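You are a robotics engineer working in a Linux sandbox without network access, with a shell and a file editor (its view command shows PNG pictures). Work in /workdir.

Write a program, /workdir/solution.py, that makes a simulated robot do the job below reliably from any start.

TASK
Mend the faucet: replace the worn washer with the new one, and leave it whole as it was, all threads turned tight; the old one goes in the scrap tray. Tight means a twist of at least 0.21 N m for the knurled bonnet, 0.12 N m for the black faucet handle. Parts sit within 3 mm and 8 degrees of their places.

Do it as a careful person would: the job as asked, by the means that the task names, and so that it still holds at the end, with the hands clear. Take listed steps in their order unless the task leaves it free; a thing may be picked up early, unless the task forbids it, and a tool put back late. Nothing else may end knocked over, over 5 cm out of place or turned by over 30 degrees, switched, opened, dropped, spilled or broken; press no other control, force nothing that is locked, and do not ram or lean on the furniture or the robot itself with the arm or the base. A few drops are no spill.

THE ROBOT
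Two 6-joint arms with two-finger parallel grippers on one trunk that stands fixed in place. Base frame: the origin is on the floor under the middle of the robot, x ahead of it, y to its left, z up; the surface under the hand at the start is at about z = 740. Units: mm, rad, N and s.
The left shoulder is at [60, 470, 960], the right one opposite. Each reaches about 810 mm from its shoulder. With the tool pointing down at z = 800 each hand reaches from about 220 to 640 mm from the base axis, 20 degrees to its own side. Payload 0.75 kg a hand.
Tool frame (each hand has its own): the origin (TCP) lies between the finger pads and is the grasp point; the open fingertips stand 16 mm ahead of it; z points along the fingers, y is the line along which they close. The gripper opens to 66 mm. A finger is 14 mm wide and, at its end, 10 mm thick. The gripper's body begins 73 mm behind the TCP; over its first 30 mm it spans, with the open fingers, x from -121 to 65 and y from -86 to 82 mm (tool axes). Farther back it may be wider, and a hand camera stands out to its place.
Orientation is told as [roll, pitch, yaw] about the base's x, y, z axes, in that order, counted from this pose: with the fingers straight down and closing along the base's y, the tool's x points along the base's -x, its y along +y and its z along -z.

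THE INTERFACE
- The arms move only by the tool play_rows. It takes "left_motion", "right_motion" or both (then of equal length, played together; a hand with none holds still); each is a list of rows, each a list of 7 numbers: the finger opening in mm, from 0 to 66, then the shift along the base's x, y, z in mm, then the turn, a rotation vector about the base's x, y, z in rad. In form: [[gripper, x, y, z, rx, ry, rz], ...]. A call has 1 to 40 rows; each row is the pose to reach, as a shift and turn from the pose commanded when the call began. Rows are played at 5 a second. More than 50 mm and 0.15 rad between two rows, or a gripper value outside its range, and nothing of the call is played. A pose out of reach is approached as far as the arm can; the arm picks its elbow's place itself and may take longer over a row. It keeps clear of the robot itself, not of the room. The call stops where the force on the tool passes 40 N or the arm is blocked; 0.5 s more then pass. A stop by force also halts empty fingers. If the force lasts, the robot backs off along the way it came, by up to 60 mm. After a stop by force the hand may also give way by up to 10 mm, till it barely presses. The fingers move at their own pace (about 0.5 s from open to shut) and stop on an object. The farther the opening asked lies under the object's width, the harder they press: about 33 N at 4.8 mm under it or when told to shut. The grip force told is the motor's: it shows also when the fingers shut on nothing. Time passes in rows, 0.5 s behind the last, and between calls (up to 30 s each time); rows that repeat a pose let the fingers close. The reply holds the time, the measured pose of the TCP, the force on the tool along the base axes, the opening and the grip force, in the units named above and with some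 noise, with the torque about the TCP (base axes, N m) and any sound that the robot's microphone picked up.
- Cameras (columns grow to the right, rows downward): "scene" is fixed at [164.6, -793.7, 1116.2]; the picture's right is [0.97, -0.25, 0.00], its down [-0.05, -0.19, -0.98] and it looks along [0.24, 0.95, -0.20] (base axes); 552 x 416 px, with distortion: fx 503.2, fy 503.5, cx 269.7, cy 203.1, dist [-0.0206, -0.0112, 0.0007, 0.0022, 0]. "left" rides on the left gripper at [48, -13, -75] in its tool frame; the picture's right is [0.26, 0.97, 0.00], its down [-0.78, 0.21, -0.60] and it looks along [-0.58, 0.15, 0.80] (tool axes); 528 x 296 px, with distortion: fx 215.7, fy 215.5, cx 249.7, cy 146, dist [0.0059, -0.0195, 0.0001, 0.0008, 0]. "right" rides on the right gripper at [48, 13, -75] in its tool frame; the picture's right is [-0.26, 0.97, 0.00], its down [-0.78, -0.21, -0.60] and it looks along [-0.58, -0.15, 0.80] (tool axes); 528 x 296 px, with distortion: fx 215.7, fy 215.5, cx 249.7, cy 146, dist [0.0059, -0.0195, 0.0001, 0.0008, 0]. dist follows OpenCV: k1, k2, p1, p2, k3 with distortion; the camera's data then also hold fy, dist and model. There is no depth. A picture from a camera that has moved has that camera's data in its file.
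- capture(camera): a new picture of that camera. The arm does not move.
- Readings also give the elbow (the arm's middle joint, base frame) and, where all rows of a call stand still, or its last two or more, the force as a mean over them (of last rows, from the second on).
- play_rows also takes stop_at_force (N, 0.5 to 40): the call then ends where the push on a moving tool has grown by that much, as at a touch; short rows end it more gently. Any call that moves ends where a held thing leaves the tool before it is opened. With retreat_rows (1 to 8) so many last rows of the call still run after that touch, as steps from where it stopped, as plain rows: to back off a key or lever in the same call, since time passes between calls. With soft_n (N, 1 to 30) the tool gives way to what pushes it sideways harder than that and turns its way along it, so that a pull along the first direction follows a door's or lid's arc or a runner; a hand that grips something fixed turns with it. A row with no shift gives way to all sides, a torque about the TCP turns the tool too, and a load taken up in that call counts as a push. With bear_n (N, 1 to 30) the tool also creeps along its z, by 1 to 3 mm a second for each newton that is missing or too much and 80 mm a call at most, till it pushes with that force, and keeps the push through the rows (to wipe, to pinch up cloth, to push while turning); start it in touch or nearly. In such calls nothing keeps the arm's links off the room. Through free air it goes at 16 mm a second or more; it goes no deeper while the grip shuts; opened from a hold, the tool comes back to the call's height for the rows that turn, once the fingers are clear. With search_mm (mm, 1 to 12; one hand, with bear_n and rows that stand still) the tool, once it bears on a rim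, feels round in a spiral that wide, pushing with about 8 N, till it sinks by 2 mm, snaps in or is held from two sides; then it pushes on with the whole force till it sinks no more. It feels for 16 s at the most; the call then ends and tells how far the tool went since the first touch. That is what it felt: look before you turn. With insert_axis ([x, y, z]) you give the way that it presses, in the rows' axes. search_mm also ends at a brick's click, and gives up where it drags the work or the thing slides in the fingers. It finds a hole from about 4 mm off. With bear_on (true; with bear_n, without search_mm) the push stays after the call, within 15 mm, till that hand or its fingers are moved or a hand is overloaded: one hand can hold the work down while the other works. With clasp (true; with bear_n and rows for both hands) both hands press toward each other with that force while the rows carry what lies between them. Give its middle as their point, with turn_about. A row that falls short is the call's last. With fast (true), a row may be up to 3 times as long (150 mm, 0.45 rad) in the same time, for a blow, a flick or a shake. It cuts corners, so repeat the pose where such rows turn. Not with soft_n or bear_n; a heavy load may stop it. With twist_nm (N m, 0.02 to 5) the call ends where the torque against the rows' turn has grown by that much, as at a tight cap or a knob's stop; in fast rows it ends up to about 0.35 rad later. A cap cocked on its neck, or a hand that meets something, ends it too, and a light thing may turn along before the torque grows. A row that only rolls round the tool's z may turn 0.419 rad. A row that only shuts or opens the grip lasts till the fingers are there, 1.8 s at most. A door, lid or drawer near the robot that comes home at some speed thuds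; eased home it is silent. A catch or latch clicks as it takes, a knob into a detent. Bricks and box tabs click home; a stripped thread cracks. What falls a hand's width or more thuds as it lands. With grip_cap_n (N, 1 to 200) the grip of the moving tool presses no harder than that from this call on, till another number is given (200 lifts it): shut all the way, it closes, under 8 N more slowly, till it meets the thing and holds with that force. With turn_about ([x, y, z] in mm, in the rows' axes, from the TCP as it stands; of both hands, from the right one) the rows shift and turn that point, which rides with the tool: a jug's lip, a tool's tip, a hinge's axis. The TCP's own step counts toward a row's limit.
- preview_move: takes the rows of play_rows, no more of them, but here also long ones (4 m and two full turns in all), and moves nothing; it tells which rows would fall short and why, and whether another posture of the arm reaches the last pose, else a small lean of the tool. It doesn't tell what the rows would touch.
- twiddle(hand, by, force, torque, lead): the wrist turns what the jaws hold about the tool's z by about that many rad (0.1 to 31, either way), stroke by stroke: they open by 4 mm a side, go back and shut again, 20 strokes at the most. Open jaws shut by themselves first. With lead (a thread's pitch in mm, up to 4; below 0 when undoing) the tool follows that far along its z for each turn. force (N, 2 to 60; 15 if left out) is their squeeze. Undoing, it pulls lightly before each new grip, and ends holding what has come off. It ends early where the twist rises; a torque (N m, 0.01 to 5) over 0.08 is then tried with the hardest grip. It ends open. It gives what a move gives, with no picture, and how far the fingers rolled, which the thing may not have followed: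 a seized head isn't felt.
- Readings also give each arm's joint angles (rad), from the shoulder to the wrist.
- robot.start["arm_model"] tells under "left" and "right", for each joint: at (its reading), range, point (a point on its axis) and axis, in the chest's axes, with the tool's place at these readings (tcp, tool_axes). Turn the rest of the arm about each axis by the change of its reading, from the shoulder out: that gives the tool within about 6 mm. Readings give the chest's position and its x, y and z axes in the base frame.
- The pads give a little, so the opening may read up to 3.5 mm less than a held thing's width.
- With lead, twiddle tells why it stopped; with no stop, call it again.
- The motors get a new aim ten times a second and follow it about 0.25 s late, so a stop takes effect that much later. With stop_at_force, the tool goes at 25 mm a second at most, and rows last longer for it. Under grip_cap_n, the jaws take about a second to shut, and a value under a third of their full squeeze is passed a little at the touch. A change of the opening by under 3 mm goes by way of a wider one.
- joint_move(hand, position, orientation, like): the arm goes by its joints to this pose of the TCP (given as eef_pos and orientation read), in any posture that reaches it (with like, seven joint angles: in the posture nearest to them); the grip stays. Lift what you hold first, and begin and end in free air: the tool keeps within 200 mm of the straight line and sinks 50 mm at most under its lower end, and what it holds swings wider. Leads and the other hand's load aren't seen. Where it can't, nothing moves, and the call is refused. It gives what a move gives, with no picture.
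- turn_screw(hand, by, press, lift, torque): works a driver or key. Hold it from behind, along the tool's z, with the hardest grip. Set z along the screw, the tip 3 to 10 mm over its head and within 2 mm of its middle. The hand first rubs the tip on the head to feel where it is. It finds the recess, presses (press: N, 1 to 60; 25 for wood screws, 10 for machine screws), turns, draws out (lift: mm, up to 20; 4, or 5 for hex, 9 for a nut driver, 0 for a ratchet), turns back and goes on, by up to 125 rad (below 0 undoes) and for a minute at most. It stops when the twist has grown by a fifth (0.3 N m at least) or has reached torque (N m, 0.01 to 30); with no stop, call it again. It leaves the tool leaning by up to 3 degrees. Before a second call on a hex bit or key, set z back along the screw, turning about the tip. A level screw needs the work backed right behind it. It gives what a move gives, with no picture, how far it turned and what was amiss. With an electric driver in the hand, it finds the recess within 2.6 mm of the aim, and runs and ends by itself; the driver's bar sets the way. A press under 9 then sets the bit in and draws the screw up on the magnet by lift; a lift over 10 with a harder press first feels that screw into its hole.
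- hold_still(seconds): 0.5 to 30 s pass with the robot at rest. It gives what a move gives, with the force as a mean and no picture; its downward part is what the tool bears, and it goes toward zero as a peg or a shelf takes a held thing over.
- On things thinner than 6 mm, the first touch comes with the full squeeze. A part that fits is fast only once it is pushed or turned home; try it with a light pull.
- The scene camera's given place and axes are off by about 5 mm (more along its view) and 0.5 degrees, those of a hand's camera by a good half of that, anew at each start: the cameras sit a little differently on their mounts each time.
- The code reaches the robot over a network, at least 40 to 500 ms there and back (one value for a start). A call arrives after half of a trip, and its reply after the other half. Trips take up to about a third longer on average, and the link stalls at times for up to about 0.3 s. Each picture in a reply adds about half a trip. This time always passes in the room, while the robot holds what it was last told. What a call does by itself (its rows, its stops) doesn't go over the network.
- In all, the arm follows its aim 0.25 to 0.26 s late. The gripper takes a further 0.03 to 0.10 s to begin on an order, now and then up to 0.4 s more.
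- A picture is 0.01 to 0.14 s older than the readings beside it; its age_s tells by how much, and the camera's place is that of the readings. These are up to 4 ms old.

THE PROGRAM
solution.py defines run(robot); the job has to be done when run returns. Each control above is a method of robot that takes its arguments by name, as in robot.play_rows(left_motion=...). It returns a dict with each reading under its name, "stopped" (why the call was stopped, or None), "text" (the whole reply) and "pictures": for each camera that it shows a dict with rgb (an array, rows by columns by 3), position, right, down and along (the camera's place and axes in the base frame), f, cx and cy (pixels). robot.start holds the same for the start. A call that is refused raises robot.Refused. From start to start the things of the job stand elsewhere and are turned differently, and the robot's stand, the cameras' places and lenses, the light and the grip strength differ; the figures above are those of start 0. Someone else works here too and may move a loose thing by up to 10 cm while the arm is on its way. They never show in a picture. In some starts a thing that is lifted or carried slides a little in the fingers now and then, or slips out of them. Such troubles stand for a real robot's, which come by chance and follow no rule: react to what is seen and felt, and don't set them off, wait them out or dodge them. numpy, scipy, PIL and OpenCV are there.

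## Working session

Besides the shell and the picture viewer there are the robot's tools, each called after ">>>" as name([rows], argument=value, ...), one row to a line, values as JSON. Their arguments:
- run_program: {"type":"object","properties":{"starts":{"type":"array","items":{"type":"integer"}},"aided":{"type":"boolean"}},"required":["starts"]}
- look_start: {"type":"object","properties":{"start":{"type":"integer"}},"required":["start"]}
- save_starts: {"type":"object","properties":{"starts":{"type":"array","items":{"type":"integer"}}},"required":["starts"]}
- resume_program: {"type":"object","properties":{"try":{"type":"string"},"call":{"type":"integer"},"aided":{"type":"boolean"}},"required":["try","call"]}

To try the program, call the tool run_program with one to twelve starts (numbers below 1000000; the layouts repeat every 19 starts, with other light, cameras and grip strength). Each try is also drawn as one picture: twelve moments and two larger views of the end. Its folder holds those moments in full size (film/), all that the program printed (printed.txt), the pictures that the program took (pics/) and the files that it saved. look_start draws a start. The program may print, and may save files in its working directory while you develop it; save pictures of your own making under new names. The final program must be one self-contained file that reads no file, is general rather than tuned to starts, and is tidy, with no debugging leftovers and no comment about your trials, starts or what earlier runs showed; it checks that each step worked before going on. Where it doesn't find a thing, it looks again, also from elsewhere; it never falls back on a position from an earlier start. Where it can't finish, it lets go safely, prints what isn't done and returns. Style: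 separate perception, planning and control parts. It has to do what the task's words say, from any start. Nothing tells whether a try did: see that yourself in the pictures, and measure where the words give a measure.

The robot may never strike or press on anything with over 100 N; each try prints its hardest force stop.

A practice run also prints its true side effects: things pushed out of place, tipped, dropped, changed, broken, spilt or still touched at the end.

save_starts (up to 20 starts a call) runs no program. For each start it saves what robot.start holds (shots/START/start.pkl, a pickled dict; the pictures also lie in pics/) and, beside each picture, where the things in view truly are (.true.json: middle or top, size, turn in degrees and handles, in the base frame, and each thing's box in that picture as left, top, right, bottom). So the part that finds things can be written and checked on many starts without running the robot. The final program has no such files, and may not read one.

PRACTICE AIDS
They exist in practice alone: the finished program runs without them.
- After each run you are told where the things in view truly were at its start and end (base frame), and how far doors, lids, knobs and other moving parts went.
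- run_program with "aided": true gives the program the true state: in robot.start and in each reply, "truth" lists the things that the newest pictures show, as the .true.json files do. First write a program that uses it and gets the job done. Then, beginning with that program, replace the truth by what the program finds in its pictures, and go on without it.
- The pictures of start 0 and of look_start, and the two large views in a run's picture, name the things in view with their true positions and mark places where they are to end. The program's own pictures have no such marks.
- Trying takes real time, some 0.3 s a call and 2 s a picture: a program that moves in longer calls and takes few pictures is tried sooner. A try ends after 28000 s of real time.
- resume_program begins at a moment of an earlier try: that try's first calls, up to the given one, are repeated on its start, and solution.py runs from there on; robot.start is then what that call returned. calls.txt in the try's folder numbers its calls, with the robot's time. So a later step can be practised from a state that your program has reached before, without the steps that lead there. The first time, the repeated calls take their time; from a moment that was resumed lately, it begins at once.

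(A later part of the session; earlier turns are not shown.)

>>> run_program(starts=[57,58,59,60,62,63,66,67,68,69,70,72], aided=true)

```text
start 57: the program ran to its end; ended at 1311 s after 402 calls; force stops 0; side effects: none; picture: runs/021_start57/film.png
truly, at the start (base frame, mm): new washer middle [317.0, 173.0, 756.0], turned -67.0 degrees; knurled bonnet middle [400.0, -10.0, 854.0], turned -90.0 degrees; black faucet handle middle [400.0, -10.0, 917.0], turned -90.0 degrees; scrap top [375.0, -119.0, 744.0], turned -60.0 degrees; washer block middle [317.0, 173.0, 749.0], turned -67.0 degrees; scrap tray middle [375.0, -119.0, 751.0], turned -60.0 degrees
truly, at the end (base frame, mm): new washer middle [400.0, -10.0, 856.0], turned 89.0 degrees; knurled bonnet middle [400.0, -10.0, 854.0], turned -84.0 degrees; black faucet handle middle [317.0, -159.0, 753.0], turned -131.0 degrees; worn washer middle [375.0, -121.0, 748.0], turned -165.0 degrees; scrap top [375.0, -119.0, 744.0], turned -60.0 degrees; teal tap handle middle [260.0, 480.0, 767.0], turned 90.0 degrees; blue relief valve middle [370.0, 380.0, 754.0], turned 90.0 degrees; valve rest middle [370.0, 380.0, 745.0], turned -90.0 degrees; keg lid middle [370.0, 470.0, 749.0], turned 90.0 degrees; grey gas regulator middle [485.0, 385.0, 772.0], turned -90.0 degrees; washer block middle [319.0, 175.0, 749.0], turned -68.0 degrees; black beer tap middle [474.0, 470.0, 772.0], turned -90.0 degrees; mini keg middle [400.0, 650.0, 843.0], turned -90.0 degrees; scrap tray middle [375.0, -119.0, 751.0], turned -60.0 degrees
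Trouble: the new washer has slipped out of the fingers. | Trouble: the handle has slipped out of the fingers. | Trouble: the handle is not as it was seen. | Trouble: the handle is out of the right hand's reach. | Trouble: the handle is out of the right hand's reach. | Trouble: the handle is out of the right hand's reach. | Trouble: the handle is out of the right hand's reach. | Not done: screwing the handle on tight.

start 58: the program ran to its end; ended at 756 s after 244 calls; force stops 0; side effects: none; picture: runs/021_start58/film.png
truly, at the start (base frame, mm): new washer middle [358.0, 221.0, 756.0], turned -102.0 degrees; knurled bonnet middle [400.0, 40.0, 854.0], turned -90.0 degrees; black faucet handle middle [400.0, 40.0, 917.0], turned -90.0 degrees; scrap top [335.0, 91.0, 744.0], turned -91.0 degrees; washer block middle [358.0, 221.0, 749.0], turned -102.0 degrees; scrap tray middle [335.0, 91.0, 751.0], turned -91.0 degrees; blue relief valve middle [370.0, 430.0, 754.0], turned 90.0 degrees; valve rest middle [370.0, 430.0, 745.0], turned -90.0 degrees; yellow pressure knob middle [260.0, 445.0, 747.0], turned 90.0 degrees
truly, at the end (base frame, mm): new washer middle [359.0, 221.0, 756.0], turned -102.0 degrees; knurled bonnet middle [313.0, 94.0, 754.0], turned 162.0 degrees; black faucet handle middle [287.0, 194.0, 753.0], turned 20.0 degrees; worn washer middle [399.0, 290.0, 744.0], turned -134.0 degrees; scrap top [328.0, 91.0, 744.0], turned -90.0 degrees; washer block middle [359.0, 221.0, 749.0], turned -102.0 degrees
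Trouble: the handle has slipped out of the fingers. | Trouble: the bonnet has slipped out of the fingers. | Trouble: the tray does not stay where it is seen. | Trouble: the tray does not stay where it is seen. | Trouble: the tray does not stay where it is seen. | Trouble: the tray does not stay where it is seen. | Trouble: the tray does not stay where it is seen. | Trouble: the tray does not stay where it is seen. | Not done: putting the worn washer in the tray; putting the new washer in; screwi

start 59: the program ran to its end; ended at 1058 s after 365 calls; force stops 0; side effects: none; picture: runs/021_start59/film.png
truly, at the start (base frame, mm): new washer middle [392.0, 129.0, 756.0], turned -70.0 degrees; knurled bonnet middle [400.0, -60.0, 854.0], turned -90.0 degrees; black faucet handle middle [400.0, -60.0, 917.0], turned -90.0 degrees; scrap top [421.0, -227.0, 744.0], turned -86.0 degrees; washer block middle [392.0, 129.0, 749.0], turned -70.0 degrees; scrap tray middle [421.0, -227.0, 751.0], turned -86.0 degrees; blue relief valve middle [370.0, 330.0, 754.0], turned 90.0 degrees; leaflet middle [634.0, -43.0, 873.0], turned -77.0 degrees
truly, at the end (base frame, mm): new washer middle [400.0, -60.0, 856.0], turned -82.0 degrees; knurled bonnet middle [400.0, -60.0, 854.0], turned -83.0 degrees; black faucet handle middle [400.0, -60.0, 917.0], turned -160.0 degrees; worn washer middle [425.0, -227.0, 748.0], turned 30.0 degrees; scrap top [421.0, -227.0, 744.0], turned -86.0 degrees; teal tap handle middle [260.0, 430.0, 767.0], turned 90.0 degrees; yellow pressure knob middle [260.0, 345.0, 747.0], turned 90.0 degrees; blue relief valve middle [370.0, 330.0, 754.0], turned 90.0 degrees; keg lid middle [370.0, 420.0, 749.0],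 turned 90.0 degrees; valve rest middle [370.0, 330.0, 745.0], turned -90.0 degrees; mini keg middle [400.0, 600.0, 843.0], turned -90.0 degrees; grey gas regulator middle [485.0, 335.0, 772.0], turned -90.0 degrees; black beer tap middle [474.0, 420.0, 772.0], turned -90.0 degrees; scrap tray middle [421.0, -227.0, 751.0], turned -86.0 degrees; washer block middle [391.0, 130.0, 749.0], turned -70.0 degrees
Trouble: the bonnet has slipped out of the fingers. | Trouble: the handle has slipped out of the fingers. | The faucet is mended.

start 60: the program ran to its end; ended at 1346 s after 460 calls; force stops 0; side effects: none; picture: runs/021_start60/film.png
truly, at the start (base frame, mm): new washer middle [528.0, 21.0, 756.0], turned -98.0 degrees; knurled bonnet middle [500.0, -160.0, 854.0], turned -90.0 degrees; black faucet handle middle [500.0, -160.0, 917.0], turned -90.0 degrees; scrap top [498.0, -288.0, 744.0], turned -120.0 degrees; mini keg middle [500.0, 500.0, 843.0], turned -90.0 degrees; teal tap handle middle [360.0, 330.0, 767.0], turned 90.0 degrees
truly, at the end (base frame, mm): new washer middle [500.0, -160.0, 856.0], turned -109.0 degrees; knurled bonnet middle [500.0, -160.0, 854.0], turned 50.0 degrees; black faucet handle middle [500.0, -160.0, 917.0], turned -107.0 degrees; worn washer middle [501.0, -305.0, 748.0], turned 118.0 degrees; scrap top [498.0, -288.0, 744.0], turned -120.0 degrees; teal tap handle middle [360.0, 330.0, 767.0], turned 90.0 degrees; yellow pressure knob middle [360.0, 245.0, 747.0], turned 90.0 degrees; mini keg middle [500.0, 500.0, 843.0], turned -90.0 degrees; keg lid middle [470.0, 320.0, 749.0], turned 90.0 degrees; blue relief valve middle [470.0, 230.0, 754.0], turned 90.0 degrees;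 valve rest middle [470.0, 230.0, 745.0], turned -90.0 degrees; scrap tray middle [498.0, -288.0, 751.0], turned -120.0 degrees
Trouble: the bonnet has slipped out of the fingers. | Trouble: the handle has slipped out of the fingers. | The faucet is mended.

start 62: the program ran to its end; ended at 1128 s after 322 calls; force stops 0; side effects: none; picture: runs/021_start62/film.png
truly, at the start (base frame, mm): new washer middle [330.0, -78.0, 756.0], turned -109.0 degrees; knurled bonnet middle [400.0, -110.0, 854.0], turned -90.0 degrees; black faucet handle middle [400.0, -110.0, 917.0], turned -90.0 degrees; scrap top [433.0, -303.0, 744.0], turned -61.0 degrees; mini keg middle [400.0, 550.0, 843.0], turned -90.0 degrees; teal tap handle middle [260.0, 380.0, 767.0], turned 90.0 degrees; keg lid middle [370.0, 370.0, 749.0], turned 90.0 degrees; scrap tray middle [433.0, -303.0, 751.0], turned -61.0 degrees; black beer tap middle [474.0, 370.0, 772.0], turned -90.0 degrees; yellow pressure knob middle [260.0, 295.0, 747.0], turned 90.0 degrees; blue relief valve middle [370.0, 280.0, 754.0], turned 90.0 degrees
truly, at the end (base frame, mm): new washer middle [400.0, -110.0, 856.0], turned -3.0 degrees; knurled bonnet middle [400.0, -110.0, 854.0], turned -71.0 degrees; black faucet handle middle [376.0, -205.0, 753.0], turned 86.0 degrees; worn washer middle [433.0, -301.0, 748.0], turned -90.0 degrees; scrap top [433.0, -303.0, 744.0], turned -61.0 degrees; teal tap handle middle [260.0, 380.0, 767.0], turned 90.0 degrees; yellow pressure knob middle [260.0, 295.0, 747.0], turned 90.0 degrees; keg lid middle [370.0, 370.0, 749.0], turned 90.0 degrees; blue relief valve middle [370.0, 280.0, 754.0], turned 90.0 degrees; mini keg middle [400.0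, 550.0, 843.0], turned -90.0 degrees; valve rest middle [370.0, 280.0, 745.0], turned -90.0 degrees; scrap tray middle [433.0, -303.0, 751.0], turned -61.0 degrees; black beer tap middle [474.0, 370.0, 772.0], turned -90.0 degrees; grey gas regulator middle [485.0, 285.0, 772.0], turned -90.0 degrees
Trouble: the bonnet has slipped out of the fingers. | Trouble: the handle has slipped out of the fingers. | Trouble: the handle is out of the right hand's reach. | Trouble: the handle is out of the right hand's reach. | Trouble: the handle is out of the right hand's reach. | Trouble: the handle is out of the right hand's reach. | Trouble: the handle is out of the right hand's reach. | Not done: screwing the handle on tight.

start 63: the program ran to its end; ended at 1351 s after 339 calls; force stops 1, the hardest at 42 N; side effects: none; picture: runs/021_start63/film.png
truly, at the start (base frame, mm): new washer middle [455.0, 77.0, 756.0], turned -70.0 degrees; knurled bonnet middle [500.0, -110.0, 854.0], turned -90.0 degrees; black faucet handle middle [500.0, -110.0, 917.0], turned -90.0 degrees; scrap top [394.0, -103.0, 744.0], turned 90.0 degrees; scrap tray middle [394.0, -103.0, 751.0], turned 90.0 degrees; washer block middle [455.0, 77.0, 749.0], turned -70.0 degrees; yellow pressure knob middle [360.0, 295.0, 747.0], turned 90.0 degrees; blue relief valve middle [470.0, 280.0, 754.0], turned 90.0 degrees
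truly, at the end (base frame, mm): new washer middle [500.0, -110.0, 856.0], turned -81.0 degrees; knurled bonnet middle [500.0, -110.0, 854.0], turned -74.0 degrees; black faucet handle middle [480.0, -129.0, 756.0], turned -60.0 degrees; worn washer middle [395.0, -103.0, 748.0], turned -82.0 degrees; scrap top [394.0, -103.0, 744.0], turned 90.0 degrees; teal tap handle middle [360.0, 380.0, 767.0], turned 90.0 degrees; yellow pressure knob middle [360.0, 295.0, 747.0], turned 90.0 degrees; keg lid middle [470.0, 370.0, 749.0], turned 90.0 degrees; blue relief valve middle [470.0, 280.0, 754.0], turned 90.0 degrees; valve rest middle [470.0, 280.0, 745.0], turned -90.0 degrees; mini keg middle [500.0, 550.0, 843.0], turned -90.0 degrees
Trouble: the handle has slipped out of the fingers. | Trouble: the bonnet has slipped out of the fingers. | Trouble: the right hand has been stopped on its way. | Trouble: the handle is out of the right hand's reach. | Trouble: the handle is out of the right hand's reach. | Trouble: the handle is out of the right hand's reach. | Trouble: the handle is out of the right hand's reach. | Trouble: the handle is out of the right hand's reach. | Trouble: the handle is out of the right hand's reach. | N

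start 66: the program ran to its end; ended at 1188 s after 459 calls; force stops 0; side effects: none; picture: runs/021_start66/film.png
truly, at the start (base frame, mm): new washer middle [503.0, 69.0, 756.0], turned -77.0 degrees; knurled bonnet middle [450.0, -60.0, 854.0], turned -90.0 degrees; black faucet handle middle [450.0, -60.0, 917.0], turned -90.0 degrees; scrap top [511.0, -236.0, 744.0], turned -64.0 degrees; washer block middle [503.0, 69.0, 749.0], turned -77.0 degrees
truly, at the end (base frame, mm): knurled bonnet middle [450.0, -60.0, 854.0], turned 165.0 degrees; black faucet handle middle [450.0, -60.0, 917.0], turned -103.0 degrees; worn washer middle [512.0, -237.0, 748.0], turned 28.0 degrees; valve rest middle [420.0, 330.0, 745.0], turned -90.0 degrees; grey gas regulator middle [535.0, 335.0, 772.0], turned -90.0 degrees; scrap tray middle [511.0, -236.0, 751.0], turned -64.0 degrees
Trouble: the bonnet has slipped out of the fingers. | Trouble: the handle has slipped out of the fingers. | The faucet is mended.

start 67: the program ran to its end; ended at 1109 s after 398 calls; force stops 0; side effects: none; picture: runs/021_start67/film.png
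truly, at the start (base frame, mm): new washer middle [380.0, 89.0, 756.0], turned -71.0 degrees; knurled bonnet middle [450.0, -60.0, 854.0], turned -90.0 degrees; black faucet handle middle [450.0, -60.0, 917.0], turned -90.0 degrees; scrap top [477.0, -253.0, 744.0], turned -123.0 degrees; washer block middle [380.0, 89.0, 749.0], turned -71.0 degrees; scrap tray middle [477.0, -253.0, 751.0], turned -123.0 degrees; yellow pressure knob middle [310.0, 345.0, 747.0], turned 90.0 degrees; blue relief valve middle [420.0, 330.0, 754.0], turned 90.0 degrees
truly, at the end (base frame, mm): new washer middle [450.0, -59.0, 856.0], turned -83.0 degrees; knurled bonnet middle [450.0, -60.0, 854.0], turned -44.0 degrees; black faucet handle middle [450.0, -60.0, 917.0], turned -114.0 degrees; worn washer middle [478.0, -252.0, 748.0], turned 5.0 degrees; scrap top [477.0, -253.0, 744.0], turned -123.0 degrees; teal tap handle middle [310.0, 430.0, 767.0], turned 90.0 degrees; yellow pressure knob middle [310.0, 345.0, 747.0], turned 90.0 degrees; blue relief valve middle [420.0, 330.0, 754.0], turned 90.0 degrees; keg lid middle [420.0, 420.0, 749.0], turned 90.0 degrees; valve rest middle [420.0, 330.0, 745.0], turned -90.0 degrees; mini keg middle [450.0, 600.0, 843.0], turned -90.0 degrees; grey gas regulator middle [535.0, 335.0, 772.0], turned -90.0 degrees; scrap tray middle [477.0, -253.0, 751.0], turned -123.0 degrees; black beer tap middle [524.0, 420.0, 772.0], turned -90.0 degrees
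Trouble: the bonnet has slipped out of the fingers. | Trouble: the handle has slipped out of the fingers. | The faucet is mended.

start 68: the program ran to its end; ended at 1093 s after 395 calls; force stops 0; side effects: none; picture: runs/021_start68/film.png
truly, at the start (base frame, mm): new washer middle [296.0, -13.0, 756.0], turned -89.0 degrees; knurled bonnet middle [450.0, -110.0, 854.0], turned -90.0 degrees; black faucet handle middle [450.0, -110.0, 917.0], turned -90.0 degrees; scrap top [441.0, -271.0, 744.0], turned -61.0 degrees; mini keg middle [450.0, 550.0, 843.0], turned -90.0 degrees; teal tap handle middle [310.0, 380.0, 767.0], turned 90.0 degrees; keg lid middle [420.0, 370.0, 749.0], turned 90.0 degrees; black beer tap middle [524.0, 370.0, 772.0], turned -90.0 degrees; scrap tray middle [441.0, -271.0, 751.0], turned -61.0 degrees; blue relief valve middle [420.0, 280.0, 754.0], turned 90.0 degrees; leaflet middle [774.0, 550.0, 973.0], turned -90.0 degrees; grey gas regulator middle [535.0, 285.0, 772.0], turned -90.0 degrees; yellow pressure knob middle [310.0, 295.0, 747.0], turned 90.0 degrees; valve rest middle [420.0, 280.0, 745.0], turned -90.0 degrees
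truly, at the end (base frame, mm): knurled bonnet middle [450.0, -110.0, 854.0], turned -102.0 degrees; black faucet handle middle [450.0, -110.0, 917.0], turned -93.0 degrees; worn washer middle [438.0, -270.0, 748.0], turned -106.0 degrees; scrap top [441.0, -271.0, 744.0], turned -61.0 degrees; teal tap handle middle [310.0, 380.0, 767.0], turned 90.0 degrees; yellow pressure knob middle [310.0, 295.0, 747.0], turned 90.0 degrees; keg lid middle [420.0, 370.0, 749.0], turned 90.0 degrees; blue relief valve middle [420.0, 280.0, 754.0], turned 90.0 degrees; valve rest middle [420.0, 280.0, 745.0], turned -90.0 degrees; mini keg middle [450.0, 550.0, 843.0], turned -90.0 degrees; scrap tray middle [441.0, -271.0, 751.0], turned -61.0 degrees; black beer tap middle [524.0, 370.0, 772.0], turned -90.0 degrees; grey gas regulator middle [535.0, 285.0, 772.0], turned -90.0 degrees
Trouble: the new washer has slipped out of the fingers. | Trouble: the handle has slipped out of the fingers. | The faucet is mended.

start 69: the program ran to its end; ended at 1212 s after 367 calls; force stops 0; side effects: none; picture: runs/021_start69/film.png
truly, at the start (base frame, mm): new washer middle [475.0, 111.0, 756.0], turned -69.0 degrees; knurled bonnet middle [400.0, -10.0, 854.0], turned -90.0 degrees; black faucet handle middle [400.0, -10.0, 917.0], turned -90.0 degrees; scrap top [350.0, -2.0, 747.0], turned -175.0 degrees; scrap tray middle [350.0, -2.0, 754.0], turned -175.0 degrees; washer block middle [475.0, 111.0, 749.0], turned -69.0 degrees
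truly, at the end (base frame, mm): new washer middle [400.0, -9.0, 856.0], turned -172.0 degrees; knurled bonnet middle [540.0, -224.0, 750.0], turned -135.0 degrees; black faucet handle middle [498.0, -215.0, 753.0], turned 167.0 degrees; worn washer middle [351.0, -2.0, 751.0], turned 5.0 degrees; scrap top [350.0, -2.0, 747.0], turned -175.0 degrees; teal tap handle middle [260.0, 480.0, 767.0], turned 90.0 degrees; yellow pressure knob middle [260.0, 395.0, 747.0], turned 90.0 degrees; blue relief valve middle [370.0, 380.0, 754.0], turned 90.0 degrees; valve rest middle [370.0, 380.0, 745.0], turned -90.0 degrees; keg lid middle [370.0, 470.0, 749.0], turned 90.0 degrees; grey gas regulator middle [485.0, 385.0, 772.0], turned -90.0 degrees; black beer tap middle [474.0, 470.0, 772.0], turned -90.0 degrees; mini keg middle [400.0, 650.0, 843.0], turned -90.0 degrees
Trouble: the handle has slipped out of the fingers. | Trouble: the bonnet has slipped out of the fingers. | Trouble: the fingers have missed the bonnet. | Trouble: the fingers have missed the bonnet. | Trouble: the fingers have missed the bonnet. | Trouble: the fingers have missed the bonnet. | Trouble: something is in the right hand's way. | Not done: screwing the bonnet on tight; screwing the handle on tight.

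start 70: the program ran to its end; ended at 1418 s after 484 calls; force stops 0; side effects: none; picture: runs/021_start70/film.png
truly, at the start (base frame, mm): new washer middle [440.0, 132.0, 756.0], turned -84.0 degrees; knurled bonnet middle [450.0, -60.0, 854.0], turned -90.0 degrees; black faucet handle middle [450.0, -60.0, 917.0], turned -90.0 degrees; scrap top [349.0, -7.0, 744.0], turned -157.0 degrees; scrap tray middle [349.0, -7.0, 751.0], turned -157.0 degrees; washer block middle [440.0, 132.0, 749.0], turned -84.0 degrees; yellow pressure knob middle [310.0, 345.0, 747.0], turned 90.0 degrees; blue relief valve middle [420.0, 330.0, 754.0], turned 90.0 degrees
truly, at the end (base frame, mm): new washer middle [450.0, -59.0, 856.0], turned -10.0 degrees; knurled bonnet middle [450.0, -60.0, 854.0], turned -143.0 degrees; black faucet handle middle [450.0, -60.0, 917.0], turned -83.0 degrees; worn washer middle [349.0, -8.0, 748.0], turned -41.0 degrees; scrap top [349.0, -7.0, 744.0], turned -157.0 degrees; teal tap handle middle [310.0, 430.0, 767.0], turned 90.0 degrees; yellow pressure knob middle [310.0, 345.0, 747.0], turned 90.0 degrees; blue relief valve middle [420.0, 330.0, 754.0], turned 90.0 degrees; keg lid middle [420.0, 420.0, 749.0], turned 90.0 degrees; valve rest middle [420.0, 330.0, 745.0], turned -90.0 degrees; mini keg middle [450.0, 600.0, 843.0], turned -90.0 degrees; black beer tap middle [524.0, 420.0, 772.0], turned -90.0 degrees; grey gas regulator middle [535.0, 335.0, 772.0], turned -90.0 degrees
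Trouble: the bonnet has slipped out of the fingers. | Trouble: the handle has slipped out of the fingers. | The faucet is mended.

start 72: the program ran to its end; ended at 930 s after 362 calls; force stops 0; side effects: none; picture: runs/021_start72/film.png
truly, at the start (base frame, mm): new washer middle [409.0, -55.0, 756.0], turned -60.0 degrees; knurled bonnet middle [500.0, -110.0, 854.0], turned -90.0 degrees; black faucet handle middle [500.0, -110.0, 917.0], turned -90.0 degrees; scrap top [501.0, -249.0, 744.0], turned -6.0 degrees; scrap tray middle [501.0, -249.0, 751.0], turned -6.0 degrees; washer block middle [409.0, -55.0, 749.0], turned -60.0 degrees; yellow pressure knob middle [360.0, 295.0, 747.0], turned 90.0 degrees
truly, at the end (base frame, mm): new washer middle [500.0, -109.0, 856.0], turned -27.0 degrees; knurled bonnet middle [500.0, -110.0, 854.0], turned -151.0 degrees; black faucet handle middle [500.0, -110.0, 917.0], turned -87.0 degrees; worn washer middle [501.0, -251.0, 748.0], turned 140.0 degrees; scrap top [501.0, -249.0, 744.0], turned -6.0 degrees; teal tap handle middle [360.0, 380.0, 767.0], turned 90.0 degrees; yellow pressure knob middle [360.0, 295.0, 747.0], turned 90.0 degrees; keg lid middle [470.0, 370.0, 749.0], turned 90.0 degrees; blue relief valve middle [470.0, 280.0, 754.0], turned 90.0 degrees; valve rest middle [470.0, 280.0, 745.0], turned -90.0 degrees; mini keg middle [500.0, 550.0, 843.0], turned -90.0 degrees; scrap tray middle [501.0, -249.0, 751.0], turned -6.0 degrees
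Trouble: the bonnet has slipped out of the fingers. | Trouble: the handle has slipped out of the fingers. | The faucet is mended.
```

```bash
cd /workdir; cat v/t56_*.txt | cut -c1-600; grep -h "DROP" runs/021_*/dev.txt | cut -c1-70; n=$(grep -n "DROP handle" runs/021_start57/dev.txt | cut -d: -f1); tail -n +$n runs/021_start57/dev.txt | grep -v "lay_aside\|back_off\|^--" | head -40 | cut -c1-170
```

```text
Traceback (most recent call last):
  File "/workdir/t56.py", line 7, in <module>
    for s,F,B in cases([r for r in (R20+R18)[int(sys.argv[2])::2] if os.path.exists(f'runs/{r}/log.pkl')],20):
                 ~~~~~^^^^^^^^^^^^^^^^^^^^^^^^^^^^^^^^^^^^^^^^^^^^^^^^^^^^^^^^^^^^^^^^^^^^^^^^^^^^^^^^^^^^^^^
  File "/workdir/ds.py", line 13, in cases
    P=s.arm.true_pose(s.angles)
  File "/workdir/lib.py", line 160, in true_pose
    return self.chain(angles + self.errors[:6])[0]
                      ~~~~~~~^~~~~~~~~~~~~~~~~
TypeError: unsupported operand type(s) for +: 'NoneType' and 'float'
#228 DROP new washer <[303.2 -19.1 840.1] t[-0.1  0.2]>
#354 DROP handle <[ 293.  -154.3  830.7] t[ 0.6 -0.1]>
#73 DROP handle <[306.7 146.4 869.9] t[-0.6 -0.2]>
#116 DROP bonnet <[358.5  91.8 932.6] t[-0.2 -1.2]>
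#116 DROP bonnet <[ 347.7 -160.1  871.6] t[-0.7  0.3]>
#284 DROP handle <[ 314.7 -130.1  836.2] t[ 0.3 -0.1]>
#113 DROP bonnet <[ 408.4 -121.5  871.5] t[-0.2  0.6]>
#373 DROP handle <[ 447.4 -188.6  935.8] t[-1.2  0.4]>
#113 DROP bonnet <[ 306.7 -282.6  814.3] t[0.3 0.9]>
#276 DROP handle <[ 339.4 -174.4  877.4] t[-0.2 -0.2]>
#63 DROP handle <[ 462.3 -163.1  921.1] t[-1.  0.]>
#110 DROP bonnet <[ 420.9 -177.6  949.5] t[ 0.6 -0. ]>
#250 DROP bonnet <[364.9 -85.4 902.4] t[-0.1 -0.4]>
#384 DROP handle <[ 401.9 -102.1  915.3] t[-1.1  0.1]>
#122 DROP bonnet <[376.2 -86.  887. ] t[ 0.7 -0.1]>
#322 DROP handle <[ 397.3 -113.8  880.7] t[ 0.8 -0.3]>
#177 DROP new washer <[354.4 -66.  868.3] t[-0.   0.2]>
#316 DROP handle <[ 354.9 -161.4  838.6] t[ 0.4 -0.1]>
#98 DROP handle <[ 348.7 -118.   858.6] t[2.6 2.8]>
#259 DROP bonnet <[ 408.9 -161.1  835.5] t[0.5 0.5]>
#253 DROP bonnet <[ 439.1 -170.   855.7] t[-0.2  1. ]>
#408 DROP handle <[ 377.4 -132.8  845.6] t[-0.4 -0.1]>
#108 DROP bonnet <[ 407.1 -229.   834.3] t[-0.1  0.6]>
#282 DROP handle <[ 405.4 -160.5  834. ] t[-0.1 -0.5]>
#354 DROP handle <[ 293.  -154.3  830.7] t[ 0.6 -0.1]>
 #358 !! put_on the handle has slipped out of the fingers
Trouble: the handle has slipped out of the fingers.
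#359 fetch(handle)
 #359 find(handle)
  #361 spot(() handle <[398.1 -10.  739.6] t[ 0. -0.]> [366.79 -55.42 807.63] 130 [0. 0. 1.]) -> None score 0.27
  #363 spot((,) handle <[398.1 -10.  739.6] t[ 0. -0.]> [366.79 -55.42 807.63] 130 [0. 0. 1.]) -> None score 0.27
  #365 spot((,,) handle <[398.1 -10.  739.6] t[ 0. -0.]> [366.79 -55.42 807.63] 130 [0. 0. 1.]) -> body<[ 324.6 -144.6  807.8] t[ 0. -0.]> score 0.45
 #365 picker(handle) -> right 
 #365 pick(right handle)
  #366 hover(right handle)
   #366 grasp lean 0.00
   #368 spot(() handle <[398.1 -10.  739.6] t[ 0. -0.]> [ 324.6  -144.64  807.75] 45 [0. 0. 1.]) -> body<[ 329.9 -184.4  752.1] t[ 40.5 -40.5]> score 0.50
   #368 !! hover the handle is not as it was seen
  #368 !! pick the handle is not as it was seen
 #368 !! fetch the handle is not as it was seen
Trouble: the handle is not as it was seen.
#369 fetch(handle)
 #369 find(handle)
  #371 spot(() handle <[398.1 -10.  739.6] t[ 0. -0.]> [ 329.85 -184.43  752.05] 130 [ 0.71 -0.71 -0.03]) -> body<[ 331.  -180.7  752.7] t[ 41.7 -39.2]> score 0.58
  #373 spot((,) handle <[398.1 -10.  739.6] t[ 0. -0.]> [ 329.85 -184.43  752.05] 130 [ 0.71 -0.71 -0.03]) -> body<[ 331.2 -180.7  752.8] t[ 41.9 -39.1]> score 0.60
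  #375 spot((,,) handle <[398.1 -10.  739.6] t[ 0. -0.]> [ 329.85 -184.43  752.05] 130 [ 0.71 -0.71 -0.03]) -> body<[ 332.4 -181.9  752.8] t[ 42.  -38.9]> score 0.55
 #375 picker(handle) -> right 
 #375 pick(right handle)
  #376 hover(right handle)
   #376 !! hover the handle is out of the right hand's reach
  #376 !! pick the handle is out of the right hand's reach
 #376 !! fetch the handle is out of the right hand's reach
Trouble: the handle is out of the right hand's reach.
#377 fetch(handle)
 #377 find(handle)
  #379 spot(() handle <[398.1 -10.  739.6] t[ 0. -0.]> [ 332.44 -181.87  752.78] 130 [ 0.73 -0.68  0.03]) -> body<[ 332.3 -181.8  752.5] t[ 41.9 -39. ]> score 0.57
  #381 spot((,) handle <[398.1 -10.  739.6] t[ 0. -0.]> [ 332.44 -181.87  752.78] 130 [ 0.73 -0.68  0.03]) -> body<[ 332.4 -181.6  752.2] t[ 41.9 -39.1]> score 0.56
  #383 spot((,,) handle <[398.1 -10.  739.6] t[ 0. -0.]> [ 332.44 -181.87  752.78] 130 [ 0.73 -0.68  0.03]) -> body<[ 332.9 -182.1  752.3] t[ 42.  -38.9]> score 0.54
 #383 picker(handle) -> right 
 #383 pick(right handle)
  #384 hover(right handle)
   #384 !! hover the handle is out of the right hand's reach
  #384 !! pick the handle is out of the right hand's reach
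 #384 !! fetch the handle is out of the right hand's reach
```

```bash
cd /workdir && ls && wc -l src/*
```

```text
ba0.py
build.py
common.py
dev.py
dev_load.py
devbase.py
dims.json
dims.py
ds.py
e1.py
e2.py
e3.py
ed.py
edge0.py
ev.py
f.sh
fit0.py
fric.py
hd.py
held.py
kin0.py
lay.py
lc.py
lg.sh
lib.py
lib_ctx2.py
lint.py
mont.py
off.py
old_parts.py
pics
plot.py
pv.py
runs
shots
solution.py
src
src_ctx2
src_ctx4a
src_ctx5a
src_ctx5b
src_ctx7a
src_ctx8a
src_ctx9a
start0
t1.py
t10.py
t11.py
t12.py
t13.py
t14.py
t15.py
t16.py
t17.py
t18.py
t19.py
t2.py
t20.py
t21.py
t22.py
t23.py
t24.py
t25.py
t26.py
t27.py
t28.py
t29.py
t3.py
t30.py
t31.py
t32.py
t33.py
t34.py
t35.py
t36.py
t37.py
t38.py
t39.py
t4.py
t40.py
t41.py
t42.py
t43.py
t44.py
t45.py
t46.py
t47.py
t48.py
t49.py
t5.py
t50.py
t51.py
t52.py
t53.py
t54.py
t55.py
t56.py
t57.py
t58.py
t59.py
t6.py
t7.py
t8.py
t9.py
v
x0.py
x1.py
x10.py
x2.py
x3.py
x4.py
x5.py
x6.py
x7.py
x8.py
x9.py
  208 src/10_geometry.py
  180 src/20_shapes.py
  157 src/25_parts.py
  307 src/30_vision.py
  164 src/40_finding.py
  203 src/50_control.py
  257 src/60_planning.py
  489 src/70_skills.py
   82 src/80_job.py
 2047 total
```

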